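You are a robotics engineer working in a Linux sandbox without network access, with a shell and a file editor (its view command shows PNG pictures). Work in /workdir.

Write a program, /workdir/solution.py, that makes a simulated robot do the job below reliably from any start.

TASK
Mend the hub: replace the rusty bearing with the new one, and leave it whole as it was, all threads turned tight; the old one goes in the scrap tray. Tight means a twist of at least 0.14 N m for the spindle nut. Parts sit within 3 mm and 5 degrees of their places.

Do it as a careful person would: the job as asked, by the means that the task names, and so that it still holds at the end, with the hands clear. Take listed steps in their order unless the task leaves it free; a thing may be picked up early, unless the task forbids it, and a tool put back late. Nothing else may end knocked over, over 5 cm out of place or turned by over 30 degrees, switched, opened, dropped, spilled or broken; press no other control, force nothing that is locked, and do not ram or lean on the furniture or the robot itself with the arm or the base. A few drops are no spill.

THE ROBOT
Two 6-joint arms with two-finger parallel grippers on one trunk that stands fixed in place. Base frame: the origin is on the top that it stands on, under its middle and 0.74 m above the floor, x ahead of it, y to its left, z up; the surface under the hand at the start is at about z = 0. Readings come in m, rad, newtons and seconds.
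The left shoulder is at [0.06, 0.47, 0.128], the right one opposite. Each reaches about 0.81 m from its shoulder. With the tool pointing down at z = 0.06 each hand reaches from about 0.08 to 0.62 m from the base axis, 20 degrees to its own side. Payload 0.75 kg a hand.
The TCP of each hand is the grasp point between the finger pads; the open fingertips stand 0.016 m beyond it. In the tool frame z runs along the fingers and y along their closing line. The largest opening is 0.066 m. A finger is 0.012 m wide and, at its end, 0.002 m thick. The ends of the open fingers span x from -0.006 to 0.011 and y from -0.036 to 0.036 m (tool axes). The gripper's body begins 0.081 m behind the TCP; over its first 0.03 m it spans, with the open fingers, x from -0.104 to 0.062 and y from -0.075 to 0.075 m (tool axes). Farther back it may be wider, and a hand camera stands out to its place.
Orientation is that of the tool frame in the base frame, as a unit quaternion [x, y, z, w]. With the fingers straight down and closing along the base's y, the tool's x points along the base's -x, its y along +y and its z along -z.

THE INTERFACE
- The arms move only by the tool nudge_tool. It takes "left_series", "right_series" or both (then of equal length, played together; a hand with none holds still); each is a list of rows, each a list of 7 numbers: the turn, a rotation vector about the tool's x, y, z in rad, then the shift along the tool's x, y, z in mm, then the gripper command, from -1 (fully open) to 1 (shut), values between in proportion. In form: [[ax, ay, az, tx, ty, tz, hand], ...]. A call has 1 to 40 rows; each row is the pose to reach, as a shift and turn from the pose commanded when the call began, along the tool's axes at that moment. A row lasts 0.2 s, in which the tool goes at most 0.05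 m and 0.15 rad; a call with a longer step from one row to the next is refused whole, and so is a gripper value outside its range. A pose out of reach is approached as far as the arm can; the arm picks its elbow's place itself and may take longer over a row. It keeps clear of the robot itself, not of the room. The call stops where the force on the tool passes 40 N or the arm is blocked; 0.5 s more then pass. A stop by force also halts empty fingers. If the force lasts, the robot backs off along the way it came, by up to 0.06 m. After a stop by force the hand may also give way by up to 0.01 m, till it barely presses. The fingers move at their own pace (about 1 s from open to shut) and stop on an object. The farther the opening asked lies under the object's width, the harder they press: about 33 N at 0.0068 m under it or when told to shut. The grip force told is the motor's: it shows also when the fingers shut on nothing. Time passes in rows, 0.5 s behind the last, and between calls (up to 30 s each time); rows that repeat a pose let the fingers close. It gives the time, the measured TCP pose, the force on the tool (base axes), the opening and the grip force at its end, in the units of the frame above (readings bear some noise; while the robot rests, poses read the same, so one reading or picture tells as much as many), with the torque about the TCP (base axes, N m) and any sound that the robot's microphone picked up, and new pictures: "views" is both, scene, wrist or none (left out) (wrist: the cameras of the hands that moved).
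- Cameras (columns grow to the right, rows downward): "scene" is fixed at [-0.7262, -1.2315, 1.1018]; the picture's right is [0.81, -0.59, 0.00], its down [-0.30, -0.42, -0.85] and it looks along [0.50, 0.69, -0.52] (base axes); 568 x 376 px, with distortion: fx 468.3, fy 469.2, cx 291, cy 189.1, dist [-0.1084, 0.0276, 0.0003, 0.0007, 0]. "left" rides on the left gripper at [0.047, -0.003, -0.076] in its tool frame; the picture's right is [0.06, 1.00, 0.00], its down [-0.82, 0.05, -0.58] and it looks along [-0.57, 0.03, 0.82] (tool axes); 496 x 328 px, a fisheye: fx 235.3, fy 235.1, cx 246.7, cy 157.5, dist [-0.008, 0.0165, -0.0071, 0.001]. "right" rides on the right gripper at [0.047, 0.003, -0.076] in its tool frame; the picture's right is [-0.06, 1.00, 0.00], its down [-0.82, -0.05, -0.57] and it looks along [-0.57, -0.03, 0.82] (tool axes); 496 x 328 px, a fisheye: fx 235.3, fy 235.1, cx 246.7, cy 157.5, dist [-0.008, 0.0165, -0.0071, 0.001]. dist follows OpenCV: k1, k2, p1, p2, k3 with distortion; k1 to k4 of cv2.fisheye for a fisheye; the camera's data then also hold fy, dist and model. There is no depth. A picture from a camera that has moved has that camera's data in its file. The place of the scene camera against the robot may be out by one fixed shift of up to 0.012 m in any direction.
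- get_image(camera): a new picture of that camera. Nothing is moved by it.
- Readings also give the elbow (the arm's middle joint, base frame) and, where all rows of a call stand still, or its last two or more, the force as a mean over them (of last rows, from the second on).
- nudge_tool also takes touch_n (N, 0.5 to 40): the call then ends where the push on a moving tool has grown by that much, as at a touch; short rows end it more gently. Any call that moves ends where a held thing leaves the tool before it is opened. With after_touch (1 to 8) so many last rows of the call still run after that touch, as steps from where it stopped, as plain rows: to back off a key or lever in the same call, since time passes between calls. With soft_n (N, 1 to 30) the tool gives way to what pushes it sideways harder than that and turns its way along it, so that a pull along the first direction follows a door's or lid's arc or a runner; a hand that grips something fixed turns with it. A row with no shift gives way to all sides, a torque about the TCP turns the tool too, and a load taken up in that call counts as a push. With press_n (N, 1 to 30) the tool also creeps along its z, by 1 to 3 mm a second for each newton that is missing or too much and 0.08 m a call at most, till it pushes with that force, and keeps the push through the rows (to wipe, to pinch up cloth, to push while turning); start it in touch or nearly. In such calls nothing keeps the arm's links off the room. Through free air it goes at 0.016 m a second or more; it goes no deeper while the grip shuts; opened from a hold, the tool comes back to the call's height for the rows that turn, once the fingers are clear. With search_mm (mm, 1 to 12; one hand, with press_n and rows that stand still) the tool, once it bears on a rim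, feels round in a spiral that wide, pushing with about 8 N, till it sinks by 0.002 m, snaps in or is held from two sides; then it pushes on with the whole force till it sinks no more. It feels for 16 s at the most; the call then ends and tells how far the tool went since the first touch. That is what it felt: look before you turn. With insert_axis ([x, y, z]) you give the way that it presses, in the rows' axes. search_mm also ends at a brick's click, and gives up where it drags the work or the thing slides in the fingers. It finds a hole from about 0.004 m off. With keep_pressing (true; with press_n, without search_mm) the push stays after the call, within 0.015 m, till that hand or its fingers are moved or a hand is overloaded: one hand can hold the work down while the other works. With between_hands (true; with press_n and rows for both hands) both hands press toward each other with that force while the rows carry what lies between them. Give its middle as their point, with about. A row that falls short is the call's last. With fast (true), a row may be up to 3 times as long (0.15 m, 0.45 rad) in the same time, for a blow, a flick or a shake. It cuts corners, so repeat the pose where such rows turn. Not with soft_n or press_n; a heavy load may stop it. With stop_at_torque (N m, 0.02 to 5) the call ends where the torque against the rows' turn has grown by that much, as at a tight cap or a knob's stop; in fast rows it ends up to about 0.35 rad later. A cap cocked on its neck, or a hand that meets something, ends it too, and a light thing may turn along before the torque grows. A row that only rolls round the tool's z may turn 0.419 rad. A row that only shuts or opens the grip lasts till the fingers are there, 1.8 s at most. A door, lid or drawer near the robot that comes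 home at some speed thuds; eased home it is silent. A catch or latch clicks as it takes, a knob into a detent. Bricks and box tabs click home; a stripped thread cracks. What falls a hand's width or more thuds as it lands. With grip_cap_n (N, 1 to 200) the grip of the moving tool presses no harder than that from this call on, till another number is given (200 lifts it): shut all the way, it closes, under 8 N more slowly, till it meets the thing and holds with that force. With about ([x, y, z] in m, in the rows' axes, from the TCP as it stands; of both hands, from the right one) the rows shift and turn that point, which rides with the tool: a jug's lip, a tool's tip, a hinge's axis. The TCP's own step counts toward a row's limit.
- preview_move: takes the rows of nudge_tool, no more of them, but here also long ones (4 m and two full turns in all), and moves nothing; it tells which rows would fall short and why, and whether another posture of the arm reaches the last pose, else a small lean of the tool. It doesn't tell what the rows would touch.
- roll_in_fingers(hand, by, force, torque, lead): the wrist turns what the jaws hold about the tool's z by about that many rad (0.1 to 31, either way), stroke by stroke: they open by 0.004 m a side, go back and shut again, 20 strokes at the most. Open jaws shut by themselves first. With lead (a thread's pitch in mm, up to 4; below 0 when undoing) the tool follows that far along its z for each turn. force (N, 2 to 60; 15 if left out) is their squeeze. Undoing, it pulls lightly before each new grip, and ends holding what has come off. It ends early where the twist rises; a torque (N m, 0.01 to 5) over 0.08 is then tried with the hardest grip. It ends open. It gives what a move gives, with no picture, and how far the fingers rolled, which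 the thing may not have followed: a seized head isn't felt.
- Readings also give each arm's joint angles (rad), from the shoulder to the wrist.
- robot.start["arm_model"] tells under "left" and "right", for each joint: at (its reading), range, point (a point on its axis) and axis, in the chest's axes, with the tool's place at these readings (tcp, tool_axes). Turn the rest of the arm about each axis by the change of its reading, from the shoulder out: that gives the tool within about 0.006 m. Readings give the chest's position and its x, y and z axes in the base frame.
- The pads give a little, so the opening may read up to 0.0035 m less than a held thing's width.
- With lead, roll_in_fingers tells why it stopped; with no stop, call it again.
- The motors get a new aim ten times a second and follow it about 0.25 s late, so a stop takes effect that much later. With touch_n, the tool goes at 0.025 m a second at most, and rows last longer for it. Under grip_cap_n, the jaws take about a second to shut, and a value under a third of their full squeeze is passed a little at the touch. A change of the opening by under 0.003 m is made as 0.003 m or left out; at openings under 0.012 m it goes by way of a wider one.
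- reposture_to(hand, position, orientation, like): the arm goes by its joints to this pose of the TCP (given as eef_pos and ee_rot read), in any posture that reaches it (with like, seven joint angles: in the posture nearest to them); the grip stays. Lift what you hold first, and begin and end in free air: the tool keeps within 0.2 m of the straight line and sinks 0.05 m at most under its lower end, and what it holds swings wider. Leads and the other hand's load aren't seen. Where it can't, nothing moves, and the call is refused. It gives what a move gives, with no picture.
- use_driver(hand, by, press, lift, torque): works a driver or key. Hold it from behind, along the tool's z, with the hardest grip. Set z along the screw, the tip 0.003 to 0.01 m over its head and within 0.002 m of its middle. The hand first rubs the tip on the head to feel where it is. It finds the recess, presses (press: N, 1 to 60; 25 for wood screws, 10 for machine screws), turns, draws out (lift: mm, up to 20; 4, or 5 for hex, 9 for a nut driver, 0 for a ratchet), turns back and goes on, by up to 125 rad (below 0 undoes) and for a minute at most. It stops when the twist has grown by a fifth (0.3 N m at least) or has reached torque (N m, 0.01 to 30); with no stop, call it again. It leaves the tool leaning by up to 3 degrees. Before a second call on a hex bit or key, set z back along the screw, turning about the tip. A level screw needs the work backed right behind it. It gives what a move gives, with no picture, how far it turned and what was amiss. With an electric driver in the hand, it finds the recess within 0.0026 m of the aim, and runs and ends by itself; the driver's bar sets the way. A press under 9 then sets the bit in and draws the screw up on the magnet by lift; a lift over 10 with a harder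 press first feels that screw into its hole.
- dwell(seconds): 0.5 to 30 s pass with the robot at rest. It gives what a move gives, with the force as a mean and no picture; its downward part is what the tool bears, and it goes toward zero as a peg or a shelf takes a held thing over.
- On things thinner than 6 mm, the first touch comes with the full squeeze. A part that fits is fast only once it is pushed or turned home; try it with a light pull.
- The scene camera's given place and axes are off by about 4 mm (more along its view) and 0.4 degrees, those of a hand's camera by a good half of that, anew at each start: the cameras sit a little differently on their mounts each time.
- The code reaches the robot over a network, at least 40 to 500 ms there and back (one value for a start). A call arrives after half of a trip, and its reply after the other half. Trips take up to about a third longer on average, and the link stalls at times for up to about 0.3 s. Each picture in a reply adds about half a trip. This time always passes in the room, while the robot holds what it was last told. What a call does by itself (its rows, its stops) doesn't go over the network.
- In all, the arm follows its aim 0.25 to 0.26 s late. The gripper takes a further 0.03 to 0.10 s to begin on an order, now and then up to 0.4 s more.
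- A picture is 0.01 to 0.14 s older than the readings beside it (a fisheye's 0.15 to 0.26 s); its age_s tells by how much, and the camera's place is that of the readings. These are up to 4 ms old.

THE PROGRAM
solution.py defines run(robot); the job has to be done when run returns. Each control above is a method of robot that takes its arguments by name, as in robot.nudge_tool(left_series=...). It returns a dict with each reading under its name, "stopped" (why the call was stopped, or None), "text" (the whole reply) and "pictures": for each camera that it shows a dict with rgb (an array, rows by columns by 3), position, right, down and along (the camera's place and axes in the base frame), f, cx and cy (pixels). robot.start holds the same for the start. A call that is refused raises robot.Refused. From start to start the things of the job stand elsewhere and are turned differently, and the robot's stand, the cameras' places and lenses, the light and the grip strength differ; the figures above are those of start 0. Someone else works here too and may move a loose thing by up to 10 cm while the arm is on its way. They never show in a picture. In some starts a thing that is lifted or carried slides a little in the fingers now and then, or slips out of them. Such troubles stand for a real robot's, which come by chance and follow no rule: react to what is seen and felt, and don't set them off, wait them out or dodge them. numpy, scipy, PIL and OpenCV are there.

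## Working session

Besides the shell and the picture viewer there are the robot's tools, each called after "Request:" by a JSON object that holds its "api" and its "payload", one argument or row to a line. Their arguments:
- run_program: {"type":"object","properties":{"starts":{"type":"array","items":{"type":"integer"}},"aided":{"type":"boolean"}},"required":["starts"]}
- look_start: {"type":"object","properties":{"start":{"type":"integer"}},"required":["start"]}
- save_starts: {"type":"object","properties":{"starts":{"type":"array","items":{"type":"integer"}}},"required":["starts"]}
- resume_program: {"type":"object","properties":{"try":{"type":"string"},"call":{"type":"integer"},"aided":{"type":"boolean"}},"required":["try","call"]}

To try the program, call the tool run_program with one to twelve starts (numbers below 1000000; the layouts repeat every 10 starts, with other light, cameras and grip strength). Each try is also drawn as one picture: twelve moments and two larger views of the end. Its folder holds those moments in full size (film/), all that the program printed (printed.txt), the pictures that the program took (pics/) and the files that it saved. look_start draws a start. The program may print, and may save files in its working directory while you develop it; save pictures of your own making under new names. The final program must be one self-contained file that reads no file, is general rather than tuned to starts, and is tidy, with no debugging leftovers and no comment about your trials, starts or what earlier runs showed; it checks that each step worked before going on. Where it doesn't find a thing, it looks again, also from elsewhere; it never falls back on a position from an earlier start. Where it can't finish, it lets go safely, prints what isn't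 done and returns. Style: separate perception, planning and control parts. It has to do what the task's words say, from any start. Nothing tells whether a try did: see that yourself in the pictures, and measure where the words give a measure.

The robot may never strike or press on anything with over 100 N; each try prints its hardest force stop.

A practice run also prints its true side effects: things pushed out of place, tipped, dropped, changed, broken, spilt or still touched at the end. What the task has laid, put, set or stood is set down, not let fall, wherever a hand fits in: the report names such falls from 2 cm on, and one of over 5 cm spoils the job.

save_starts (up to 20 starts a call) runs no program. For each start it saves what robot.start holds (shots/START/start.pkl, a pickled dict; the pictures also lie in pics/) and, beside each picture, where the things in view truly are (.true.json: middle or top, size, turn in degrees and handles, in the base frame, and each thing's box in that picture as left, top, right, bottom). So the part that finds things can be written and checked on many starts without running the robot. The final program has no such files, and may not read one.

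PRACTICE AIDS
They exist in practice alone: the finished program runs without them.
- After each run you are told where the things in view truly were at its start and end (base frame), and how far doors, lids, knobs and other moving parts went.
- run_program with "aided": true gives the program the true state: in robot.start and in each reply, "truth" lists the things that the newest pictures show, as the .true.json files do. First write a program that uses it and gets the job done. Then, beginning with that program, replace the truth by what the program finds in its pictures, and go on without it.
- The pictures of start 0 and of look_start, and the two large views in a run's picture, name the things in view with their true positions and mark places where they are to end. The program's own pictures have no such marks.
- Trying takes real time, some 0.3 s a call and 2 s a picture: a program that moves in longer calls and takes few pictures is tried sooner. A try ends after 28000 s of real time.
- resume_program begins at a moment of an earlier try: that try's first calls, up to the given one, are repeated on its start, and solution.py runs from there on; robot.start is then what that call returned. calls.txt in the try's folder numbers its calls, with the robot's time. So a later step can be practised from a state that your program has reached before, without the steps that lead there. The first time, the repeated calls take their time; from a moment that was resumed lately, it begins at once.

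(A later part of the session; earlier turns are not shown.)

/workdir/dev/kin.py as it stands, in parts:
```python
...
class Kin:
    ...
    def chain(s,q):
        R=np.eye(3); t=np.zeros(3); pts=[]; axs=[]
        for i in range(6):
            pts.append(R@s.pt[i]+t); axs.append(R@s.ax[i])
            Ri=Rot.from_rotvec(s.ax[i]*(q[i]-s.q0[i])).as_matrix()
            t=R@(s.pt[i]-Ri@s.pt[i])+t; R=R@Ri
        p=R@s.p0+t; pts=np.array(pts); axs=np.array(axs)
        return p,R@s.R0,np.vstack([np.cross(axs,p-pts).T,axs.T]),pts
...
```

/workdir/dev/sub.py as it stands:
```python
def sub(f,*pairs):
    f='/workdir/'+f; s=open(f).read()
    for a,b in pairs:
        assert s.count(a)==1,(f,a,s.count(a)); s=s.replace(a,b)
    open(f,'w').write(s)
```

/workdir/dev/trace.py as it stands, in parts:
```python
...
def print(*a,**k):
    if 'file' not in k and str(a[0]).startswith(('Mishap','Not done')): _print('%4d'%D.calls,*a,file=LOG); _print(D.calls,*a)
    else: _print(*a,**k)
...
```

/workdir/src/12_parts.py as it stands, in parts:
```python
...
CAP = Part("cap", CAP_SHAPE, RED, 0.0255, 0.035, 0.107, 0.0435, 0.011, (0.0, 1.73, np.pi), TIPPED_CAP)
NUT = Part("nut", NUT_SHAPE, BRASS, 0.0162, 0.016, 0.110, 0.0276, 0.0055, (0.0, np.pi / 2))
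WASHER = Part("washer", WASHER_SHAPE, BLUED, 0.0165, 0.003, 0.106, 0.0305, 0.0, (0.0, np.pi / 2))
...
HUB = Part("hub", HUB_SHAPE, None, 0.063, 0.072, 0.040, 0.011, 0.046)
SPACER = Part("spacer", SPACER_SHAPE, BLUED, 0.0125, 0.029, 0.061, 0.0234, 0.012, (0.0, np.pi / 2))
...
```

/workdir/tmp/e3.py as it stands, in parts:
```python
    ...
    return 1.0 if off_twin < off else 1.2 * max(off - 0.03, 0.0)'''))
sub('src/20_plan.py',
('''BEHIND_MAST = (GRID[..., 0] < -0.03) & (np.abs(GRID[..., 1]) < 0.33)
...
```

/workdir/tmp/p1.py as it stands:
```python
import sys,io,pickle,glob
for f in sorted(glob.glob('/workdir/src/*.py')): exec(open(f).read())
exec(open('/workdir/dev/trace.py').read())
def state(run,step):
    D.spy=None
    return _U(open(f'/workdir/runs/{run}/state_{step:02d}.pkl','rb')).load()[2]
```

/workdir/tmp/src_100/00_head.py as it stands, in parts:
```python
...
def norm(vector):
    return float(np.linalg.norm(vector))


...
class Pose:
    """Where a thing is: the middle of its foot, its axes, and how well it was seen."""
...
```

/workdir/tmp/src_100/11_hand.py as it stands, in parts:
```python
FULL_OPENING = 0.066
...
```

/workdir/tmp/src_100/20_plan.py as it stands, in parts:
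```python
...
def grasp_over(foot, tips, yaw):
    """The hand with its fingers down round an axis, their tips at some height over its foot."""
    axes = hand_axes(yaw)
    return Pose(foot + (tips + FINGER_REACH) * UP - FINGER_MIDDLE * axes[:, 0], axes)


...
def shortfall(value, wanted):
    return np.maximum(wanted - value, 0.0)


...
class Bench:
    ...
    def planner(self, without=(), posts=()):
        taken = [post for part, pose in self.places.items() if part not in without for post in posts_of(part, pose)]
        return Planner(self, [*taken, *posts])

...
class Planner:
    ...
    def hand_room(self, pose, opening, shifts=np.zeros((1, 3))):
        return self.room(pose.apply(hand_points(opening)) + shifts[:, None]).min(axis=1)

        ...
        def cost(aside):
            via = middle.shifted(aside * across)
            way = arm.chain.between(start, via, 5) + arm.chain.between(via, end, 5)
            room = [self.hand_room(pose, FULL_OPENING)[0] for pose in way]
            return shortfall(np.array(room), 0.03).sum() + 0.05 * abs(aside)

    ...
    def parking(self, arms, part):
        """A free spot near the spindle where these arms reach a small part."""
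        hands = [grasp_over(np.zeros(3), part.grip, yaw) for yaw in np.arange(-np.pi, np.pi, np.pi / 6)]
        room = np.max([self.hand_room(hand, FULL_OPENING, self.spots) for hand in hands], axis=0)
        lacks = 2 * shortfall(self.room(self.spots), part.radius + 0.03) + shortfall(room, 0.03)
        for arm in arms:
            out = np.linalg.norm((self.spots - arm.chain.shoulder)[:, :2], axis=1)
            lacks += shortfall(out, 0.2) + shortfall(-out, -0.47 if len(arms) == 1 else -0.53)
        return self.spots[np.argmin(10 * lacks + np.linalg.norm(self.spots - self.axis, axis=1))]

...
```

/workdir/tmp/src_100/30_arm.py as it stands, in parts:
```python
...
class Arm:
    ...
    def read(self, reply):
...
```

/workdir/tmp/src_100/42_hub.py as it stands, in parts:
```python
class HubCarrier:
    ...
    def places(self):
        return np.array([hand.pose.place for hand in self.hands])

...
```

```bash
cd /workdir && cat src/40_hand.py src/41_fit.py
```

```text
class Hand(Arm):
    """An arm at work on the bench, and the small part in its fingers."""

    def __init__(self, robot, side, bench):
        super().__init__(robot, side)
        self.bench = bench
        self.partner = self.load = None
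        self.failed = []

    def over_spindle(self, tips):
        return grasp_over(self.bench.axis, tips, self.chain.facing(self.bench.axis))

    def travel(self, goal, within=0.0008):
        """Up, across above all that stands on the spindle, and down to a goal."""
        start = self.pose
        if apart(goal.place, start.place) > 0.04 or norm(turn_vector(goal.axes @ start.axes.T)) > 0.3:
            if norm(self.partner.pose.place - out_of_the_way(self.partner).place) > 0.03:
                stand_by(self.partner)
            hang = max(FINGER_REACH, start.place[2] - self.load_height() if self.load else 0.0)
            start, end = (Pose(at_height(pose.place, max(pose.place[2], self.bench.top() + hang + 0.018)), pose.axes)
                          for pose in (start, goal))
            for pose in (start, self.bench.planner().detour(self, start, end), end):
                self.move(pose)
                self.check_hold()
        self.settle(goal, within)
        self.check_hold()

    def look_for(self, part):
        view = self.look()
        if part in (WASHER, OUTER, SPACER) and apart(self.pose.place, self.bench.axis) < 0.06:
            hide_stack(view, self.bench.axis, self.bench.lookalikes(part))
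        return view

    def holds(self):
        return self.load is not None and self.opening > max(self.load.part.width - 0.006, SPINDLE_WIDTH + 0.002)

    def check_hold(self):
        if self.load and not self.holds():
            raise Trouble(f"the {self.load.part.name} slipped from the fingers")

    def load_height(self):
        return self.load.part.span(self.pose.carry(self.load.pose))[0]

    def grip(self, part, pose):
        self.jaws(0.0)
        if not -0.003 < self.opening - part.width < max(0.005, 2 * part.radius - part.width + 0.002):
            self.bench.miss(part)
            raise Trouble(f"the fingers do not find the {part.name}")
        held = self.pose.local(steadied(pose))
        self.load, self.heard = Load(part, held.shifted(part.middle(held) * [0, -1, 0])), ""

    def gauge(self):
        """Look how the part lies in the fingers, in which it may have slid or tipped."""
        self.check_hold()
        seen = fit_held(self.look(), self.load.part, self.pose.carry(self.load.pose), self.pose)
        if seen.score > SEEN:
            self.load.pose = self.pose.local(seen)

    def reach_seat(self, part):
        """Bring the open fingers round a part that sits in its place on the spindle; deeper if that has failed."""
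        if part is WASHER:
            self.set_jaws(2 * part.radius + 0.003)
            self.travel(self.over_spindle(HUB.seat + HUB.height + 0.006))
            self.lower(part.seat + FINGER_REACH - 0.008, 0.003)
            if self.pose.place[2] - FINGER_REACH > part.seat + part.height + 0.001:
                self.feel_down()
            self.ease()
        else:
            self.set_jaws(FULL_OPENING)
            self.travel(self.over_spindle(part.seat + part.height + 0.006))
            self.settle(self.over_spindle(part.seat + part.grip - 0.0015 * min(len(self.failed), 2)), step=0.01)
        self.failed.append(self.aim.axes)
        return self.bench.seat(part)

    def reach_for(self, part):
        """Bring the open fingers round a loose part, looking at it twice on the way."""
        pose, opening = self.bench.places[part], min(2 * part.radius + 0.018, FULL_OPENING)
        grasps = self.bench.planner(without=[part]).grasps(self, part, pose, opening, self.failed)
        yaw, lean = next((way for way in grasps[:20] if self.reaches(grasp_round(part, pose, *way))), grasps[0])
        self.failed.append(hand_axes(yaw, lean))
        self.set_jaws(FULL_OPENING)
        for above, radius in ((0.045, 0.025 if self.bench.on_bench(part) else 0.008), (0.01, 0.005)):
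            rise = 2 * part.extent(pose.tilt) - part.grip + above
            self.travel(grasp_round(part, pose, yaw, lean).shifted(rise * UP), 0.002)
            pose = fit_part(self.look_for(part), part, steadied(pose), radius, 0.003 + 0.4 * radius)
            if pose.score < SEEN:
                self.bench.miss(part)
                raise Trouble(f"the {part.name} is not where it was")
            yaw = squared(part, pose, yaw)
            self.set_jaws(opening)
        goal = grasp_round(part, steadied(pose), yaw, lean)
        if part is not WASHER or pose.tilt > ASKEW:
            self.settle(self.bench.clear_of_rim(goal), step=0.01)
            return pose
        self.settle(goal.shifted(0.008 * UP), step=0.01)
        if self.lower(goal.place[2] - 0.012, 0.003):
            self.ease()
            return Pose(at_height(pose.place, self.pose.place[2] - FINGER_REACH))
        self.settle(goal, step=0.01)
        return pose

    def take(self, part):
        """Grip a part where it is, and draw it up and off."""
        if part is NUT and self.bench.threaded(NUT):
            unscrew(self)
        else:
            self.grip(part, self.reach_seat(part) if self.bench.seated(part) else self.reach_for(part))
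        self.draw_up()
        self.failed, self.bench.misses = [], []

    def comes_free(self):
        """Pull lightly on what the hand holds; True if it follows."""
        start = self.pose.place[2]
        for _ in range(5):
            self.lead(self.aim.shifted(0.004 * UP), 0.004)
            if self.pose.place[2] > start + 0.003:
                return True
            if self.force[2] < -19:
                break
        self.ease()
        return False

    def draw_up(self):
        """Lift the load straight up; on the spindle, by small steps till it gives and then past the tip."""
        part, start, rise = self.load.part, self.pose, 0.02
        if apart(start.place, self.bench.axis) < 0.03:
            self.anchor()
            while self.pose.place[2] < start.place[2] + 0.012:
                moved = self.lead(self.aim.shifted(0.004 * UP), 0.004)
                self.check_hold()
                if not moved or self.aim.place[2] > start.place[2] + 0.06:
                    raise Trouble(f"the {part.name} does not come up")
            rise = max(SPINDLE_TOP + 0.01 - self.load_height(), 0.0)
        self.move(Pose(at_height(start.place, self.pose.place[2] + rise), start.axes), 0.008)
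        self.gauge()
        self.bench.places.pop(part, None)

    def let_go(self, spare=0.016):
        """Open and rise. Fingers that the hub's bore keeps from opening draw in again, or they would lift it."""
        part, width = self.load.part, self.opening
        self.ease()
        self.bench.places[part] = steadied(self.pose.carry(self.load.pose))
        self.load = None
        self.jaws(width + spare)
        if part is OUTER and self.opening < width + 0.002 and not self.bench.on_bench(part):
            self.jaws(width - 0.004)
        self.move(self.pose.shifted((max(part.height, part.width) - part.grip + 0.012) * UP), 0.01)

    def set_down(self, spot):
        part = self.load.part
        goal = self.bench.planner().roomiest(self, spot, partial(self.load.hand_over, spot), self.opening + 0.016)
        self.travel(goal.shifted(0.018 * UP), 0.002)
        borne = self.lower(goal.place[2] - 0.022)
        self.check_hold()
        if not borne or self.load_height() > spot[2] + 0.011:
            self.bench.bad_spots.append(spot)
            raise Trouble(f"the {part.name} does not come to stand")
        self.let_go()
        self.bench.places[part] = part.lying(self.bench.places[part])

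    def park(self, *others):
        """Set the load down where this hand and others can take it."""
        self.set_down(self.bench.parking([self, *others], self.load.part))

    def bring_over(self, height, yaw=None):
        """Hold the load over the spindle with its foot at a height."""
        foot = self.bench.axis + height * UP
        yaw = self.chain.facing(foot) if yaw is None else yaw
        self.travel(self.load.hand_over(foot, yaw), 0.002)
        self.gauge()
        self.settle(self.load.hand_over(foot, yaw), 0.0006)

    def slide_down(self, height, beyond=0.012):
        """Lower the load along the spindle till its foot is at a height, feeling past what catches it."""
        part = self.load.part
        for _ in range(3):
            self.lower(self.aim.place[2] - (self.load_height() - height) - beyond, 0.003)
            self.check_hold()
            if self.load_height() > height + 0.003 and part is not WASHER:
                self.feel_down()
            if self.load_height() < height + 0.003:
                return
        raise Trouble(f"the {part.name} does not go down the spindle")

    def clear(self):
        """Leave the work. What the fingers still hold is parked if it comes free; True if it was."""
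        self.ease()
        if self.holds() and self.comes_free():
            self.draw_up()
            self.park()
            return True
        if self.load and apart(self.pose.place, self.bench.axis) < 0.015:
            self.bench.places[self.load.part] = self.bench.seat(self.load.part)
        self.load = None
        if self.jaw > 0 and self.opening > 0.004:
            self.jaws(self.opening + 0.006)
        if self.pose.place[2] < 0.17:
            self.move(Pose(at_height(self.pose.place, 0.17), self.pose.axes), 0.01)
        return False

    def give_up(self):
        """Lower a load till something bears it, and open."""
        if self.holds():
            self.ease()
            self.lower(0.0)
            self.let_go(0.008)


def stand_by(*hands):
    """Up and out to the side, where a hand is in nobody's way."""
    for hand in hands:
        hand.anchor()
    low = {hand: Pose(at_height(hand.pose.place, 0.2), hand.pose.axes) for hand in hands if hand.pose.place[2] < 0.19}
    if low:
        lead_together(low, 0.03)
    for hand in hands:
        if not hand.load:
            hand.set_jaws(FULL_OPENING)
    lead_together({hand: out_of_the_way(hand) for hand in hands}, 0.03)


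TIGHT = 0.42
THREAD_TOP = 0.119
NEARLY_OFF = THREAD_TOP - 0.0025
PITCH = 0.0015
NUT_OPENING = 0.045


def grip_nut(hand, foot, yaw):
    foot = hand.bench.axis + np.clip(foot, NUT.seat, THREAD_TOP) * UP
    hand.settle(Pose(foot + (NUT.grip + FINGER_REACH) * UP, hand_axes(yaw)), 0.0016)
    hand.grip(NUT, Pose(foot, turn((yaw + np.pi / 2) * UP)))


def go_back(hand, angle):
    """Open on the nut and turn back for the next stroke."""
    hand.load = None
    hand.jaws(NUT_OPENING)
    hand.roll(angle)


def unscrew(hand):
    """Undo the nut by half turns, till it follows a light pull."""
    shape = with_tubes(NUT.shape, [*SPINDLE_TUBES, (0.0226, 0.026, 0.072, 0.112)], NUT.seat)
    hand.set_jaws(FULL_OPENING)
    hand.travel(hand.over_spindle(0.145), 0.002)
    nut = fit(hand.look(), shape, hand.bench.places[NUT], 0.004, 0.008)
    if nut.score < SEEN:
        raise Trouble("the nut is not to be seen")
    foot = NUT.seat if nut.place[2] < NUT.seat + 0.003 else nut.place[2]
    yaw = squared(NUT, steadied(nut), hand.chain.facing(nut.place) - np.pi / 2)
    hand.set_jaws(NUT_OPENING)
    hand.move(Pose(hand.pose.place, hand_axes(yaw)))
    for stroke in range(24):
        grip_nut(hand, foot, yaw)
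        if not stroke and foot > NEARLY_OFF and hand.comes_free():
            return
        if not hand.roll(np.pi, stop_at_torque=0.4 if foot > NEARLY_OFF else 1.0):
            raise Trouble("the nut does not turn")
        foot += PITCH / 2
        if foot > NEARLY_OFF and hand.comes_free():
            return
        go_back(hand, -np.pi)
    raise Trouble("the nut does not come off")


def tighten(hand):
    """Turn on in small steps; True once the twist is well above what counts as tight."""
    start = hand.pose.place
    for step in range(30):
        hand.roll(-0.015)
        if apart(hand.pose.place, start) > 0.003 or step > 8 and hand.torque[2] < 0.17:
            return False
        if hand.torque[2] > TIGHT:
            return True
    return False


def screw_on(hand):
    """Run the nut down by half turns till the twist rises, then tighten it from a fresh grip."""
    first = hand.chain.facing(hand.bench.axis) + np.pi / 2
    hand.bring_over(SPINDLE_TOP + 0.006, first)
    hand.slide_down(THREAD_TOP)
    for stroke in range(1, 22):
        running = hand.roll(-np.pi, 0.4 if stroke < 9 else 0.05, stop_at_torque=0.17) and hand.torque[2] < 0.2
        yaw = hand.chain.unwound(hand.pose)
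        back = first - yaw - wrap(first - yaw, np.pi / 3)
        go_back(hand, back)
        grip_nut(hand, THREAD_TOP - stroke * PITCH / 2, yaw + back)
        if not running and tighten(hand):
            hand.let_go()
            return
        if stroke < 4:
            hand.lead(hand.aim.shifted(-0.002 * UP), 0.002)
    raise Trouble("the nut does not get tight")


def press_on(hand):
    """Set the cap on the hub and press till it snaps in."""
    hand.bring_over(SPINDLE_TOP + 0.006)
    hand.slide_down(CAP.seat + 0.004, 0.014)
    for _ in range(18):
        if "snap" in hand.heard or not hand.lead(hand.aim.shifted(-0.002 * UP), 0.002):
            break
    if "snap" not in hand.heard:
        raise Trouble("the cap does not snap in")
    hand.let_go()


def spin_hub(hand, angle):
    """Turn the hub on its bearings, by its barrel."""
    hand.settle(hand.over_spindle(HUB.seat + HUB.height - 0.009), 0.001, 0.01)
    hand.jaws(0.0)
    hand.roll(angle, 0.03)
    hand.ease()
    hand.jaws(FULL_OPENING)


def hook_on(hand):
    """Hang the washer's low side over the spindle's tip and draw it across: flat, it would tip in the fingers."""
    axis, yaw = hand.bench.axis, hand.chain.facing(hand.bench.axis)

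    def over(out, height):
        return hand.load.hand_over(axis + out * heading(yaw) + (SPINDLE_TOP + height) * UP, yaw, -0.2)

    hand.travel(over(-0.0025, 0.008), 0.002)
    hand.gauge()
    hand.settle(over(-0.0025, 0.004), 0.0006)
    for out, height in ((-0.002, -0.004), (0.002, -0.008), (0.0, -0.012)):
        hand.lead(over(out, height), 0.002)


def slide_on(hand):
    """Put a ring over the spindle and lower it to its seat."""
    part = hand.load.part
    if part is WASHER:
        hook_on(hand)
    else:
        hand.bring_over(SPINDLE_TOP + 0.007)
    if part is FRESH:
        hand.settle(hand.load.hand_over(hand.bench.axis + 0.068 * UP, hand_yaw(hand.aim.axes)), 0.0006, 0.008)
    if part is OUTER:
        hand.slide_down(HUB.seat + HUB.height + 0.0025 - part.grip, 0.0)
    else:
        hand.slide_down(part.seat)
    hand.let_go(0.005 if part in (WASHER, OUTER) else 0.016)
```

```bash
cd /workdir && cat > tmp/t9.py <<'EOF'
exec(open('tmp/p1.py').read())
import copy
def park2(self, arms, part, w, x0):
    hands = [grasp_over(np.zeros(3), part.grip, yaw) for yaw in np.arange(-np.pi, np.pi, np.pi / 6)]
    room = np.max([self.hand_room(hand, FULL_OPENING, self.spots) for hand in hands], axis=0)
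    lacks = 2 * shortfall(self.room(self.spots), part.radius + 0.03) + shortfall(room, 0.03)
    for arm in arms:
        out = np.linalg.norm((self.spots - arm.chain.shoulder)[:, :2], axis=1)
        lacks += shortfall(out, 0.2) + shortfall(-out, -0.47 if len(arms) == 1 else -0.53)
    c=10 * lacks + np.linalg.norm(self.spots - self.axis, axis=1)+w*shortfall(self.spots[:,0],x0)
    return self.spots[np.argmin(c)], lacks[np.argmin(c)]
ims=[]
for r in ['090_start90','090_start91','090_start92','090_start93','091_start94','091_start95','091_start96','091_start97','091_start98','091_start99','100_start120','100_start125']:
    for w in (0,1.5):
        J=state(r,4); b=J.bench; out=[]
        kept=[(b.hub_plan.spot, HUB.radius + 0.01, HUB.height)]
        P0=b.planner(posts=kept)
        for part in (CAP,NUT,WASHER,SPACER):
            P=b.planner(posts=kept); s,l=park2(P,[J.near],part,w,0.10); b.places[part]=Pose(s); out.append('%s (%.2f,%.2f) %.3f'%(part.name,s[0],s[1],l))
        print(r[9:],w,'hub',b.hub_plan.spot[:2].round(2),*out)
EOF
python3 tmp/t9.py
```

```text
90 0 hub [ 0.23 -0.1 ] cap (0.21,0.17) 0.000 nut (0.16,0.23) 0.000 washer (0.22,0.27) 0.000 spacer (-0.04,0.15) 0.000
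90 1.5 hub [ 0.23 -0.1 ] cap (0.21,0.17) 0.000 nut (0.16,0.23) 0.000 washer (0.22,0.27) 0.000 spacer (0.28,0.15) 0.010
91 0 hub [ 0.1  -0.19] cap (-0.03,-0.17) 0.000 nut (0.18,-0.29) 0.000 washer (0.25,-0.31) 0.000 spacer (-0.05,-0.24) 0.005
91 1.5 hub [ 0.1  -0.19] cap (0.18,-0.29) 0.000 nut (0.25,-0.32) 0.001 washer (0.26,-0.39) 0.000 spacer (-0.02,-0.17) 0.000
92 0 hub [ 0.25 -0.08] cap (0.28,0.11) 0.000 nut (0.09,0.17) 0.000 washer (0.02,0.16) 0.000 spacer (0.29,0.19) 0.000
92 1.5 hub [ 0.25 -0.08] cap (0.28,0.11) 0.000 nut (0.10,0.19) 0.000 washer (0.29,0.19) 0.000 spacer (0.16,0.26) 0.000
93 0 hub [ 0.22 -0.07] cap (0.12,0.19) 0.000 nut (0.29,0.14) 0.000 washer (0.03,0.15) 0.000 spacer (0.17,0.26) 0.000
93 1.5 hub [ 0.22 -0.07] cap (0.12,0.19) 0.000 nut (0.29,0.14) 0.000 washer (0.17,0.26) 0.000 spacer (0.27,0.24) 0.000
94 0 hub [ 0.24 -0.09] cap (-0.03,0.15) 0.000 nut (-0.05,0.23) 0.000 washer (0.20,0.19) 0.012 spacer (0.18,0.29) 0.010
94 1.5 hub [ 0.24 -0.09] cap (0.20,0.17) 0.016 nut (0.19,0.27) 0.014 washer (-0.02,0.15) 0.000 spacer (0.28,0.46) 0.000
95 0 hub [ 0.15 -0.11] cap (0.21,0.18) 0.000 nut (-0.03,0.14) 0.000 washer (0.20,0.29) 0.000 spacer (-0.05,0.22) 0.000
95 1.5 hub [ 0.15 -0.11] cap (0.21,0.18) 0.000 nut (0.20,0.29) 0.000 washer (0.23,0.35) 0.000 spacer (0.25,0.41) 0.001
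96 0 hub [ 0.16 -0.1 ] cap (0.21,0.17) 0.000 nut (0.01,0.15) 0.000 washer (0.19,0.25) 0.000 spacer (-0.05,0.17) 0.000
96 1.5 hub [ 0.16 -0.1 ] cap (0.21,0.17) 0.000 nut (0.19,0.25) 0.000 washer (0.26,0.27) 0.000 spacer (0.27,0.13) 0.012
97 0 hub [ 0.14 -0.12] cap (0.19,0.18) 0.000 nut (0.08,0.18) 0.000 washer (0.01,0.16) 0.000 spacer (0.06,0.24) 0.000
97 1.5 hub [ 0.14 -0.12] cap (0.19,0.18) 0.000 nut (0.08,0.18) 0.000 washer (0.05,0.24) 0.000 spacer (0.25,0.12) 0.014
98 0 hub [ 0.13 -0.12] cap (0.05,0.17) 0.000 nut (0.20,0.19) 0.000 washer (-0.03,0.16) 0.000 spacer (0.01,0.24) 0.000
98 1.5 hub [ 0.13 -0.12] cap (0.21,0.18) 0.001 nut (0.05,0.16) 0.000 washer (0.26,0.34) 0.000 spacer (0.02,0.22) 0.000
99 0 hub [ 0.15 -0.1 ] cap (0.07,0.17) 0.000 nut (-0.01,0.17) 0.000 washer (0.05,0.25) 0.000 spacer (-0.05,0.22) 0.000
99 1.5 hub [ 0.15 -0.1 ] cap (0.08,0.18) 0.000 nut (0.21,0.16) 0.016 washer (0.05,0.25) 0.000 spacer (0.00,0.17) 0.001
120 0 hub [ 0.23 -0.1 ] cap (0.17,0.18) 0.000 nut (0.26,0.14) 0.000 washer (0.23,0.23) 0.000 spacer (-0.04,0.15) 0.000
120 1.5 hub [ 0.23 -0.1 ] cap (0.17,0.18) 0.000 nut (0.26,0.14) 0.000 washer (0.23,0.23) 0.000 spacer (0.19,0.28) 0.000
125 0 hub [ 0.15 -0.11] cap (0.21,0.18) 0.000 nut (-0.03,0.14) 0.000 washer (0.22,0.26) 0.000 spacer (-0.05,0.22) 0.000
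125 1.5 hub [ 0.15 -0.11] cap (0.21,0.18) 0.000 nut (0.22,0.26) 0.000 washer (0.21,0.33) 0.000 spacer (0.26,0.37) 0.000
```

```bash
cd /workdir && sed -i 's/for w in (0,1.5)/for w in (0.7,)/' tmp/t9.py && python3 tmp/t9.py; grep -n "^=== step\|Mishap" runs/100_start118/trace.txt | tail -12
```

```text
90 0.7 hub [ 0.23 -0.1 ] cap (0.21,0.17) 0.000 nut (0.16,0.23) 0.000 washer (0.22,0.27) 0.000 spacer (0.28,0.15) 0.010
91 0.7 hub [ 0.1  -0.19] cap (0.18,-0.29) 0.000 nut (-0.02,-0.17) 0.000 washer (0.25,-0.32) 0.001 spacer (0.26,-0.39) 0.000
92 0.7 hub [ 0.25 -0.08] cap (0.28,0.11) 0.000 nut (0.09,0.17) 0.000 washer (0.29,0.19) 0.000 spacer (0.16,0.26) 0.000
93 0.7 hub [ 0.22 -0.07] cap (0.12,0.19) 0.000 nut (0.29,0.14) 0.000 washer (0.05,0.16) 0.001 spacer (0.17,0.26) 0.000
94 0.7 hub [ 0.24 -0.09] cap (-0.03,0.15) 0.000 nut (0.20,0.19) 0.012 washer (-0.05,0.23) 0.000 spacer (0.18,0.29) 0.010
95 0.7 hub [ 0.15 -0.11] cap (0.21,0.18) 0.000 nut (0.20,0.29) 0.000 washer (-0.03,0.14) 0.000 spacer (0.24,0.34) 0.000
96 0.7 hub [ 0.16 -0.1 ] cap (0.21,0.17) 0.000 nut (0.19,0.25) 0.000 washer (0.01,0.15) 0.001 spacer (0.25,0.27) 0.000
97 0.7 hub [ 0.14 -0.12] cap (0.19,0.18) 0.000 nut (0.08,0.18) 0.000 washer (0.01,0.16) 0.000 spacer (0.06,0.24) 0.000
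98 0.7 hub [ 0.13 -0.12] cap (0.21,0.18) 0.001 nut (0.05,0.16) 0.000 washer (0.02,0.22) 0.000 spacer (-0.02,0.16) 0.000
99 0.7 hub [ 0.15 -0.1 ] cap (0.08,0.18) 0.000 nut (0.00,0.17) 0.000 washer (0.05,0.26) 0.000 spacer (0.20,0.16) 0.016
120 0.7 hub [ 0.23 -0.1 ] cap (0.17,0.18) 0.000 nut (0.26,0.14) 0.000 washer (0.23,0.23) 0.000 spacer (0.19,0.28) 0.000
125 0.7 hub [ 0.15 -0.11] cap (0.21,0.18) 0.000 nut (0.22,0.26) 0.000 washer (-0.03,0.14) 0.000 spacer (0.21,0.33) 0.000
565:=== step 15 after call 581 put back the hub
632:=== step 16 after call 652 fit the outer bearing
648: 667 Mishap: the outer bearing is not in its place.
747:=== step 17 after call 751 fit the washer
798:=== step 18 after call 786 fit the nut
918:=== step 19 after call 904 fit the cap
932: 912 Mishap: the cap is not where it was.
1026: 997 Mishap: the cap does not snap in.
1120:1074 Mishap: the cap does not snap in.
1209:1146 Mishap: the cap does not snap in.
1302:1223 Mishap: the cap does not snap in.
1382:1286 Mishap: the cap does not go down the spindle.
```

```bash
cd /workdir && python3 - <<'EOF'
import sys; sys.path.insert(0,'dev')
from sub import sub
sub('src/20_plan.py',('''        """A free spot near the spindle where these arms reach a small part."""''','''        """A free spot near the spindle, best ahead of the mast, where these arms reach a small part."""'''),
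('''        return self.spots[np.argmin(10 * lacks + np.linalg.norm(self.spots - self.axis, axis=1))]''','''        cost = 10 * lacks + np.linalg.norm(self.spots - self.axis, axis=1) + 0.7 * shortfall(self.spots[:, 0], 0.1)
        return self.spots[cost.argmin()]'''))
EOF
sed -n 918,935p runs/100_start118/trace.txt | cut -c1-200; python3 dev/build.py resume 100_start118 19
```

```text
=== step 19 after call 904 fit the cap
 904  > mount cap
 904   > fetch cap
 904    > take cap
 904     > reach_for cap
 904      > grasps left cap P([287.7 171.4   1.8] tilt 0.0 yaw 0 s0.58) 0.066 ()
 904      < grasps ((-0.395 -0.75) (-0.134 -0.75) (-0.657 -0.75) (-3.275 0.3))
 904      > reaches P([283.4 173.2  27.9] tilt 43.0 yaw 157 s0.00)
 905       !! None every row is in reach
 905      < reaches True
 909      . settle n1  l [284.8 173.1  98.1] off[ 1.4 -0.1  1.1] F[1. 0. 5.] Tz0.29 w0.0656
 910      ~ fit pic 910 P([284.1 173.8   1.6] tilt 0.0 yaw 0 s0.42) d grease cap d[-14.9  -6.2   1.1] t180 y-1.0
 911      . settle n1  l [281.1 174.8  62.2] off[ 1.3 -0.8  0.4] F[ 0. -3.  5.] Tz0.18 w0.0656
 912      ~ fit pic 912 P([282.2 174.4  -1.2] tilt 0.1 yaw -0 s0.27) d grease cap d[-16.8  -5.6  -1.7] t180 y-1.0
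 912 Mishap: the cap is not where it was.
 912  > recover cap
 917   > locate cap
 917    > examine cap (P([287.7 171.4   1.8] tilt 0.0 yaw 0 s0.00) P([270.5 171.4  28.8] til 0.02 0.012
['=== step 19 after call 904 fit the cap\n']
built 2476 lines
undefined [] unused [] [] long []
```

Request:
{"api": "resume_program", "payload": {
  "try": "100_start118",
  "call": 904,
  "aided": true
}}

```text
start 118: the program ran to its end; ended at 2619 s after 532 calls; force stops 0; side effects: none; picture: runs/101_start118/film.png
truly, at the start (base frame, m): new bearing middle [0.133, -0.157, 0.008], turned -139.0 degrees; four-stud hub middle [0.14, 0.05, 0.076], turned -90.0 degrees; red grease cap middle [0.14, 0.05, 0.125], turned -90.0 degrees; scrap tray top [0.139, 0.296, 0.004], turned -63.0 degrees; scrap tray middle [0.139, 0.296, 0.014], turned -63.0 degrees
truly, at the end (base frame, m): four-stud hub middle [0.14, 0.05, 0.076], turned -98.0 degrees; small outer bearing middle [0.14, 0.05, 0.098], turned -143.0 degrees; spindle washer middle [0.14, 0.05, 0.108], turned -76.0 degrees; spindle nut middle [0.14, 0.05, 0.118], turned -77.0 degrees; red grease cap middle [0.218, 0.143, 0.018], turned 155.0 degrees; rusty bearing middle [0.143, 0.3, 0.012], turned -76.0 degrees; scrap tray top [0.139, 0.296, 0.004], turned -63.0 degrees; scrap tray middle [0.139, 0.296, 0.014], turned -63.0 degrees; hub leaflet middle [0.398, 0.047, 0.133], turned -101.0 degrees
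912 Mishap: the cap is not where it was.
967 Mishap: the left hand does not get to its place.
1047 Mishap: the left hand does not get to its place.
1122 Mishap: the cap is not where it was.
1197 Mishap: the cap is not where it was.
1276 Mishap: the cap is not where it was.
1352 Mishap: the cap is not where it was.
1431 Mishap: the cap is not where it was.
=== TROUBLE 19 1431 no more tries
```

```bash
cd /workdir && grep -v "^ *[0-9]* *[<>] \(reaches\|grasps\)\|every row" runs/101_start118/trace.txt | cut -c1-190 | sed -n 1,110p
```

```text
=== step 19 after call 904 fit the cap
 904  > mount cap
 904   > fetch cap
 904    > take cap
 904     > reach_for cap
 909      . settle n1  l [285.  172.8  98.1] off[ 1.6 -0.4  1.1] F[-0. -2.  7.] Tz0.24 w0.0656
 910      ~ fit pic 910 P([277.  177.9   6.7] tilt 0.0 yaw 0 s0.39) 
 911      . settle n1  l [274.3 179.9  67.3] off[1.6 0.2 0.3] F[ 0. -2.  6.] Tz0.24 w0.0656
 912      ~ fit pic 912 P([274.  177.8   3. ] tilt 0.2 yaw -0 s0.24) 
 912 Mishap: the cap is not where it was.
 912  > recover cap
 917   > locate cap
 917    > examine cap (P([287.7 171.4   1.8] tilt 0.0 yaw 0 s0.00) P([270.5 171.4  28.8] til 0.02 0.012
 921     . settle n1  l [283.1 193.2  90.8] off[ 0.7 -1.2  1.9] F[-1. -2.  7.] Tz0.19 w0.0656
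 927     . settle n2  l [277.7 151.3  88. ] off[ 1.2  0.5 -0.9] F[-0. -1.  6.] Tz0.19 w0.0656
 928     ~ fit_twice pic 928 P([288.3 171.8  35.2] tilt 0.5 yaw 180 s0.90) 
 928    < examine P([288.3 171.8  35.2] tilt 0.5 yaw 180 s0.90)
 928  > mount cap
 928   > fetch cap
 928    > take cap
 928     > reach_for cap
 931      . settle n1  l [280.2 172.5  92.1] off[-0.7 -0.3 -1.5] F[  3. -12.  -2.] Tz0.25 w0.0656
 932      ~ fit pic 932 P([289.  171.5  35.9] tilt 0.4 yaw -180 s0.91) 
 934      . settle n2  l [282.6 172.9  59.3] off[ 0.6  0.3 -0.3] F[ 1. -2.  5.] Tz0.22 w0.0656
 935      ~ fit pic 935 P([289.7 170.9  35.3] tilt 0.3 yaw -180 s0.86) 
 936      . settle n1  l [281.9 171.9  25. ] off[-0.4  0.1  0.8] F[ 1. -1.  6.] Tz0.22 w0.0656
 936     < reach_for P([289.7 170.9  35.3] tilt 0.3 yaw -180 s0.86)
 937     . jaws n1  l [281.5 172.1  24.3] off[-0.8  0.3  0.1] F[-2.  6.  6.] Tz-0.17 w0.0478
 937     > draw_up
 938      > gauge
 939       W red grease cap [0.297, 0.182, 0.034] tilt 179 yaw -1.0 was [0.299, 0.18, 0.018] -1.0
 939       ~ fit_held pic 939 P([289.6 172.1  51.4] tilt 0.6 yaw -180 s0.84) 
 939    > park
 939     > set_down [210.0, 180.0, 0.0]
 947      . settle n5  l [206.6 185.7  54. ] off[-0.4  0.8  0.8] F[ 1. -1.  6.] Tz-0.04 w0.0478
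 948        .. l [207.  185.2  50. ] off[-0.   0.3  0.8] F[ 1. -1.  7.] Tz0.04 w0.0478
 949        .. l [207.1 185.3  46.1] off[0.1 0.4 0.9] F[ 0. -1.  8.] Tz0.00 w0.0478
 950        .. l [208.  186.   41.2] off[ 1.   1.1 -0. ] F[ 0. -2.  7.] Tz0.01 w0.0478
 951        .. l [208.7 185.6  37.5] off[1.7 0.7 0.3] F[ 0. -0.  7.] Tz0.01 w0.0478
 952        .. l [208.7 186.1  33.6] off[1.7 1.2 0.4] F[ 1. -1.  7.] Tz0.01 w0.0478
 953        .. l [208.5 185.4  29.6] off[1.5 0.5 0.4] F[-1. -2.  8.] Tz0.02 w0.0478
 954        .. l [209.5 183.8  29.5] off[ 2.5 -1.1  4.3] F[-1. -1. 12.] Tz-0.01 w0.0478
 954      . lower n7 True l [209.5 183.8  29.5] off[ 2.5 -1.1  4.3] F[-1. -1. 12.] Tz-0.01 w0.0478
 954      > let_go
 956       . jaws n1  l [212.4 184.5  30.3] off[2.9 0.7 0.8] F[ 1.  1. -2.] Tz-0.03 w0.0637
 957    > take cap
 957     > reach_for cap
 967 Mishap: the left hand does not get to its place.
 967  > recover cap
 972   > locate cap
 972    > examine cap (P([213.3 179.8  -5.9] tilt 0.0 yaw 0 s0.00) P([196.  179.8  21.1] til 0.02 0.012
 976     . settle n1  l [209.9 200.   85.5] off[ 1.5 -1.3  1.9] F[ 0. -1.  6.] Tz0.03 w0.0637
 977     W red grease cap [0.229, 0.182, 0.024] tilt 99 yaw 175.0 was [0.297, 0.182, 0.034] -1.0
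 981     . settle n1  l [218.3 157.2  85.9] off[ 0.1 -1.2  2.3] F[ 1. -2.  5.] Tz-0.02 w0.0637
 982     ~ fit_twice pic 982 P([214.6 190.6  24.4] tilt 80.3 yaw 116 s0.29) 
 982    < examine P([214.6 190.6  24.4] tilt 80.3 yaw 116 s0.29)
 982    > see_studs
 986     . settle n1  l [133.4  42.5 181.1] off[-0.5  0.7  0.1] F[  3. -12.   1.] Tz-0.02 w0.0637
 987     ~ fit_hub pic 987 P([133.4  44.6  39.4] tilt 0.1 yaw 33 s0.56) new bearing d[-6.6 -5.4 -5.6] t0 y-156.0 | our-stud hub d[-6.6 -5.4 -0.6] t0 y-98.0
 987    > survey
 997    < survey (   )
 997    ~ find_upright pic 997 P([218.3 175.2   0. ] tilt 0.0 yaw 0 s0.39) d grease cap d[-10.7  -6.8  -6.5] t99 y175.0
 997    > find_changes (   ) cap arr
 997    < find_changes ([225.0, 180.0, 0.0] [315.0, 165.0, 0.0] [110.0, 345.0, 0.0] [90.0, 290.0, 0.0])
 997    > examine cap (P([225. 180.   0.] tilt 0.0 yaw 0 s0.00) P([207.7 180.   27. ] tilt 8 0.02 0.012
1001     . settle n1  l [225.1 202.5  91. ] off[-0.   0.5  1.5] F[ 1. -2.  6.] Tz0.05 w0.0637
1006     . settle n1  l [225.3 158.1  92.1] off[0.4 0.1 2.6] F[ 1. -2.  6.] Tz0.03 w0.0637
1007     ~ fit_twice pic 1007 P([216.6 194.   29.4] tilt 82.2 yaw 117 s0.49) 
1007    < examine P([216.6 194.   29.4] tilt 82.2 yaw 117 s0.49)
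1007  > mount cap
1007   > fetch cap
1007    > take cap
1007     > reach_for cap
1012      . settle n1  l [224.8 178.4 118.6] off[ 0.3 -0.1  2.7] F[-0. -0.  6.] Tz0.03 w0.0637
1013      ~ fit pic 1013 P([214.9 193.2  27.7] tilt 81.9 yaw 114 s0.60) 
1014      . settle n1  l [223.6 177.7  78.7] off[ 1.5  0.4 -0.5] F[-0. -2.  7.] Tz0.02 w0.0637
1015      ~ fit pic 1015 P([216.1 192.5  27.8] tilt 81.9 yaw 113 s0.57) 
1020      . settle n5  l [223.6 176.1  31.8] off[ 0.9 -0.4 -0.8] F[ 1. -1.  6.] Tz0.02 w0.0637
1020     < reach_for P([216.1 192.5  27.8] tilt 81.9 yaw 113 s0.57)
1021     . jaws n1  l [223.4 176.3  31.6] off[ 0.7 -0.2 -1. ] F[-2. -0.  6.] Tz-0.02 w0.0459
1021     > draw_up
1022      > gauge
1023       W red grease cap [0.227, 0.185, 0.039] tilt 100 yaw 178.0 was [0.229, 0.182, 0.024] 175.0
1023       ~ fit_held pic 1023 P([215.1 193.9  43.4] tilt 81.3 yaw 116 s0.57) 
1023    > park
1023     > set_down [190.0, 170.0, 0.0]
1029      . settle n3  l [187.6 172.4  50.2] off[-0.9 -0.6  0.5] F[ 1. -0.  6.] Tz-0.02 w0.0459
1030        .. l [188.3 172.2  46.8] off[-0.2 -0.8  1.1] F[ 1. -2.  7.] Tz-0.02 w0.0459
1031        .. l [188.  172.4  43.1] off[-0.5 -0.6  1.4] F[ 1. -2.  7.] Tz-0.02 w0.0459
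1032        .. l [188.3 172.5  38.9] off[-0.2 -0.5  1.2] F[ 1. -1.  7.] Tz0.03 w0.0459
1033        .. l [188.4 172.3  34.9] off[-0.1 -0.7  1.2] F[-1. -1.  7.] Tz0.03 w0.0459
1034        .. l [188.4 172.2  31.8] off[-0.1 -0.8  2.1] F[ 0. -2.  7.] Tz0.08 w0.0459
1035        .. l [189.  171.5  29.2] off[ 0.5 -1.5  3.5] F[-0. -2.  9.] Tz0.04 w0.0459
1036        .. l [190.3 169.   29. ] off[ 1.8 -4.   7.3] F[-1.  1. 15.] Tz0.01 w0.0459
1036      . lower n7 True l [190.3 169.   29. ] off[ 1.8 -4.   7.3] F[-1.  1. 15.] Tz0.01 w0.0459
1036      > let_go
1038       . jaws n1  l [191.7 169.7  29. ] off[1.4 0.7 0. ] F[ 1. -0. -2.] Tz-0.06 w0.0618
1039    > take cap
1039     > reach_for cap
1047 Mishap: the left hand does not get to its place.
1047  > recover cap
1052   > locate cap
1052    > examine cap (P([192.8 166.5  -3.2] tilt 0.0 yaw 0 s0.00) P([175.5 166.5  23.8] til 0.02 0.012
1056     . settle n1  l [184.2 186.6  86.2] off[ 0.2 -0.1 -0.1] F[ 0. -2.  6.] Tz-0.06 w0.0656
1057     W red grease cap [0.225, 0.138, 0.018] tilt 180 yaw 98.0 was [0.227, 0.185, 0.039] 178.0
1061     . settle n1  l [201.7 144.9  90.4] off[ 0.1 -1.5  4.1] F[ 1. -2.  6.] Tz-0.03 w0.0656
1062     ~ fit_twice pic 1062 P([203.1 159.6  23.1] tilt 81.0 yaw 126 s-0.19) 
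1062    < examine P([203.1 159.6  23.1] tilt 81.0 yaw 126 s-0.19)
1062    > see_studs
1066     . settle n1  l [133.5  41.7 181.4] off[-0.4 -0.1  0.4] F[-1. -0.  4.] Tz0.04 w0.0656
```

```bash
cd /workdir && cat src/12_parts.py; grep -n "def fit_part" -A28 src/13_find.py; grep -n "def fit_twice" -A22 src/13_find.py;  grep -n "def fit_held" -A18 src/13_find.py
```

```text
@dataclass(frozen=True, eq=False)
class Part:
    """A part of the hub: its edges, the range of its tint against the wood, its size, the height of its seat, how
    wide it is in the jaws, how far above its foot the fingertips end, the tilts at which it can lie, and the edges
    that it shows then."""
    name: str
    shape: Shape
    colour: tuple
    radius: float
    height: float
    seat: float
    width: float
    grip: float
    rests: tuple = (0.0,)
    tipped: Shape = None

    def shape_in(self, pose):
        """Its edges in a pose, to be matched at that spin alone."""
        return replace(self.tipped if self.tipped and pose.tilt > 1 else self.shape, period=0.0)

    def middle(self, pose):
        return pose.along(self.height / 2)

    def extent(self, tilt):
        """How far it reaches above and below its middle at a tilt."""
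        return (self.height * abs(np.cos(tilt)) + self.width * np.sin(tilt)) / 2

    def span(self, pose):
        """The heights of its lowest and its highest point."""
        return self.middle(pose)[2] + self.extent(pose.tilt) * np.array([-1, 1])

    def merit(self, pose):
        """How well it was seen, less something for a tilt at which it cannot rest: a ring's tilt is ambiguous."""
        return pose.score - 0.2 * min(0.4, *(abs(pose.tilt - rest) for rest in self.rests))

    def lying(self, pose):
        """How it comes to rest when it is let go in a pose."""
        tilt = min(self.rests, key=lambda rest: abs(rest - pose.tilt))
        under = self.middle(pose) - self.extent(pose.tilt) * UP
        if not tilt:
            return Pose(under, turn(pose.yaw * UP))
        return min(self.poses(under, tilt), key=lambda rest: norm(rest.axes[:, 2] - pose.axes[:, 2]))

    def poses(self, place, tilt):
        """The ways it may lie on a place at a tilt."""
        headings = np.arange(0, 2 * np.pi, 0.22 / max(np.sin(tilt), 0.01))
        turns = [turn(yaw * UP) @ turn([0.0, tilt, 0.0]) for yaw in headings]
        return [Pose(place + self.extent(tilt) * UP - self.height / 2 * axes[:, 2], axes) for axes in turns]


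SPINDLE_TOP = 0.124
SPINDLE_WIDTH = 0.0175
SPINDLE_TUBES = ((0.0, 0.008, 0.0, 0.120),)
PLATE_HALF = 0.0692
ROUND_FIXTURE = 0.125
STUD_CIRCLE = 0.051
STUD_TOP = 0.0583
FLANGE_TOP = 0.032


def plate_outlines():
    bolts = [circle(0.0057, 0.0129, (0.0572 * x, 0.0572 * y)) for x in (-1, 1) for y in (-1, 1)]
    return polygon(4, PLATE_HALF * np.sqrt(2), 0.0067, 30, np.pi / 4) + bolts


def stud_outlines():
    return [circle(0.0051, STUD_TOP, STUD_CIRCLE * heading(k * np.pi / 2)[:2]) for k in range(4)]


def ring(outer, bore, height):
    return circle(outer, height, count=46), circle(bore, height, count=30)


def cone(foot, top, bore):
    """A tapered bearing from all sides, by the radii of its ends."""
    wide_end = 0.016 * (top > foot)
    tubes = [(bore, foot + t * (top - foot) - 0.0003, *sorted([0.016 * t, wide_end])) for t in np.linspace(0, 1, 5)]
    return Shape.of(*ring(foot, bore, 0.0), *ring(top, bore, 0.016), tubes=tubes, walls=[((foot, 0.0), (top, 0.016))])


def with_tubes(shape, tubes, seat=0.0):
    """A shape at its seat among other things, whose tubes hide some of it."""
    lowered = tuple((inner, outer, foot - seat, top - seat) for inner, outer, foot, top in tubes)
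    return replace(shape, tubes=shape.tubes + lowered)


BEARING_SHAPE = Shape.of(*ring(0.0188, 0.014, 0.016), circle(0.0229, 0.001),
                         tubes=[(0.014, 0.0185, 0.0, 0.016)])
HUB_TUBES = [(0.0226, 0.026, FLANGE_TOP, 0.072)]
HUB_RINGS = circle(0.063, FLANGE_TOP), circle(0.030, FLANGE_TOP), *ring(0.0265, 0.0226, 0.072)

CAP_RINGS = circle(0.0255, 0.008), circle(0.0223, 0.0103), circle(0.0178, 0.035)
CAP_SHAPE = Shape.of(*CAP_RINGS, circle(0.0222, 0.0), walls=[((0.0223, 0.0103), (0.0212, 0.03))],
                     tubes=[(0.0, 0.0215, 0.005, 0.028), (0.0, 0.016, 0.005, 0.0349), (0.0, 0.0252, 0.005, 0.008)])
TIPPED_CAP = Shape.of(circle(0.0255, 0.007), *CAP_RINGS[1:], circle(0.018, 0.0), walls=CAP_SHAPE.walls,
                      tubes=[*CAP_SHAPE.tubes, (0.0, 0.0203, 0.0, 0.006)])
NUT_CORNERS = [line(corner + 0.003 * UP, corner + 0.013 * UP, 3)
               for corner in (0.0162 * heading(k * np.pi / 3) for k in range(6))]
NUT_SHAPE = Shape.of(*polygon(6, 0.0162, 0.0163, 7), *polygon(6, 0.0159, 0.0012, 5), *NUT_CORNERS,
                     circle(0.0096, 0.016, count=28), tubes=[(0.0096, 0.0133, 0.0, 0.016)], period=np.pi / 3)
WASHER_SHAPE = Shape.of(*ring(0.0165, 0.0092, 0.003))
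SPACER_SHAPE = Shape.of(*ring(0.0125, 0.0099, 0.029), circle(0.0124, 0.0, count=36),
                        tubes=[(0.0099, 0.0122, 0.0, 0.029)], walls=[((0.0125, 0.0), (0.0125, 0.029))])
HUB_SHAPE = Shape.of(*HUB_RINGS, *stud_outlines(), tubes=HUB_TUBES, period=np.pi / 2)

RED, BRASS, RUST = ((0.5, -0.22), (2.0, -0.1)), ((-0.1, 0.1), (0.05, 0.32)), ((0.13, -0.16), (0.26, 0.03))
STEEL, BLUED = ((-0.2, -0.27), (0.0, -0.11)), ((-0.4, -0.55), (0.05, -0.18))
CAP = Part("cap", CAP_SHAPE, RED, 0.0255, 0.035, 0.107, 0.0435, 0.011, (0.0, 1.73, np.pi), TIPPED_CAP)
NUT = Part("nut", NUT_SHAPE, BRASS, 0.0162, 0.016, 0.110, 0.0276, 0.0055, (0.0, np.pi / 2))
WASHER = Part("washer", WASHER_SHAPE, BLUED, 0.0165, 0.003, 0.106, 0.0305, 0.0, (0.0, np.pi / 2))
OUTER = Part("outer bearing", Shape.of(*ring(0.0191, 0.0105, 0.016)), STEEL, 0.0191, 0.016, 0.090, 0.0365, 0.0105,
             (0.0, 1.26, np.pi), cone(0.0142, 0.0186, 0.0105))
HUB = Part("hub", HUB_SHAPE, None, 0.063, 0.072, 0.040, 0.011, 0.046)
SPACER = Part("spacer", SPACER_SHAPE, BLUED, 0.0125, 0.029, 0.061, 0.0234, 0.012, (0.0, np.pi / 2))
RUSTY = Part("rusty bearing", BEARING_SHAPE, RUST, 0.0229, 0.016, 0.045, 0.0434, 0.002,
             (0.0, 1.88, np.pi), cone(0.0225, 0.018, 0.014))
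FRESH = replace(RUSTY, name="new bearing", colour=STEEL, grip=0.0025)

FIXTURE_TUBES = [(0.0, 0.022, 0.0, 0.045), *SPINDLE_TUBES]
SPINDLE_TIP = Shape.of(circle(0.008, SPINDLE_TOP, count=24))
BARE_PLATE = Shape.of(*plate_outlines(), tubes=FIXTURE_TUBES, period=np.pi / 2)
FIXTURE = Shape.of(*plate_outlines(), (SPINDLE_TIP.points, SPINDLE_TIP.tangents),
                   tubes=FIXTURE_TUBES, period=np.pi / 2)

TRAY_SIZE = np.array([0.14, 0.11])
TRAY_HEIGHT = 0.028
TRAY_FLOOR = 0.004

SEEN = 0.36
SURE = 0.48
CELL = 0.005
GRID = np.stack(np.meshgrid(np.arange(-0.25, 0.55, CELL), np.arange(-0.5, 0.5, CELL), [0.0],
                            indexing="ij"), axis=-1)[:, :, 0]
39:def fit_part(view, part, guess, radius, depth, lean=0.02):
40-    """A part near a guess. Only where it stands upright is it tried at every spin."""
41-    if part is HUB:
42-        return fit_hub(view, guess, radius, depth)
43-    return fit(view, part.shape if guess.tilt < 1 else part.shape_in(guess), guess, radius, depth, lean)
44-
45-
46-def fit_twice(views, part, guesses, radius, depth):
47-    """The pose of a part that two views agree on best. Parallax between them and a wrong colour count against it."""
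48-    fits = sorted((fit_part(views[0], part, guess, radius, depth, 0.04) for guess in guesses), key=part.merit)
49-    agreed, base = [], unit(views[1].camera.place - views[0].camera.place)
50-    for first in fits[-24:]:
51-        second = fit(views[1], part.shape_in(first), first, 0.006, 0.002, 0.04)
52-        parallax = abs((part.middle(second) - part.middle(first)) @ base)
53-        doubt = 50 * max(parallax - 0.002, 0.0) + colour_doubt(views[0], part, first)
54-        agreed.append(replace(first, score=np.sqrt(first.score * second.score) - doubt))
55-    return max(agreed, key=part.merit)
56-
57-
58-def fit_seated(view, part, seat):
59-    """A part in its place round the spindle."""
60-    pose = fit(view, with_tubes(part.shape, SPINDLE_TUBES, part.seat), seat, 0.003, 0.006, 0.03)
61-    return replace(pose, score=pose.score - colour_doubt(view, part, pose))
62-
63-
64-def fit_held(view, part, guess, hand):
65-    """A part in the fingers of a hand: near a guess, unless it is seen much better slid or tipped."""
66-    shape, middle = part.shape_in(guess), part.middle(guess)
67-    fits = [(0.0, fit(view, shape, guess, 0.004, 0.003, 0.02))]
46:def fit_twice(views, part, guesses, radius, depth):
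47-    """The pose of a part that two views agree on best. Parallax between them and a wrong colour count against it."""
48-    fits = sorted((fit_part(views[0], part, guess, radius, depth, 0.04) for guess in guesses), key=part.merit)
49-    agreed, base = [], unit(views[1].camera.place - views[0].camera.place)
50-    for first in fits[-24:]:
51-        second = fit(views[1], part.shape_in(first), first, 0.006, 0.002, 0.04)
52-        parallax = abs((part.middle(second) - part.middle(first)) @ base)
53-        doubt = 50 * max(parallax - 0.002, 0.0) + colour_doubt(views[0], part, first)
54-        agreed.append(replace(first, score=np.sqrt(first.score * second.score) - doubt))
55-    return max(agreed, key=part.merit)
56-
57-
58-def fit_seated(view, part, seat):
59-    """A part in its place round the spindle."""
60-    pose = fit(view, with_tubes(part.shape, SPINDLE_TUBES, part.seat), seat, 0.003, 0.006, 0.03)
61-    return replace(pose, score=pose.score - colour_doubt(view, part, pose))
62-
63-
64-def fit_held(view, part, guess, hand):
65-    """A part in the fingers of a hand: near a guess, unless it is seen much better slid or tipped."""
66-    shape, middle = part.shape_in(guess), part.middle(guess)
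67-    fits = [(0.0, fit(view, shape, guess, 0.004, 0.003, 0.02))]
68-    for angle in np.arange(-4, 5) * 0.2 if fits[0][1].score < SURE else []:
64:def fit_held(view, part, guess, hand):
65-    """A part in the fingers of a hand: near a guess, unless it is seen much better slid or tipped."""
66-    shape, middle = part.shape_in(guess), part.middle(guess)
67-    fits = [(0.0, fit(view, shape, guess, 0.004, 0.003, 0.02))]
68-    for angle in np.arange(-4, 5) * 0.2 if fits[0][1].score < SURE else []:
69-        spin = turn(angle * hand.axes[:, 1])
70-        pose = fit(view, shape, Pose(middle + spin @ (guess.place - middle), spin @ guess.axes), 0.007, 0.009, 0.03)
71-        _, y, z = part.middle(hand.local(pose))
72-        if abs(y) < 0.002 and z < FINGER_REACH + part.extent(pose.tilt):
73-            fits.append((0.08 + 0.2 * abs(angle), pose))
74-    return max(fits, key=lambda entry: entry[1].score - entry[0])[1]
75-
76-
77-def fit_fixture(view, guess, radius, depth, lean):
78-    """The bare fixture, by its plate and the spindle's tip."""
79-    rough = fit_leaning(view, BARE_PLATE, SPINDLE_TIP, guess, radius, depth, lean)
80-    return refine(view, FIXTURE, rough, np.r_[[0.004] * 3, 0.03, 0.03, 0.1])
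81-
82-
```

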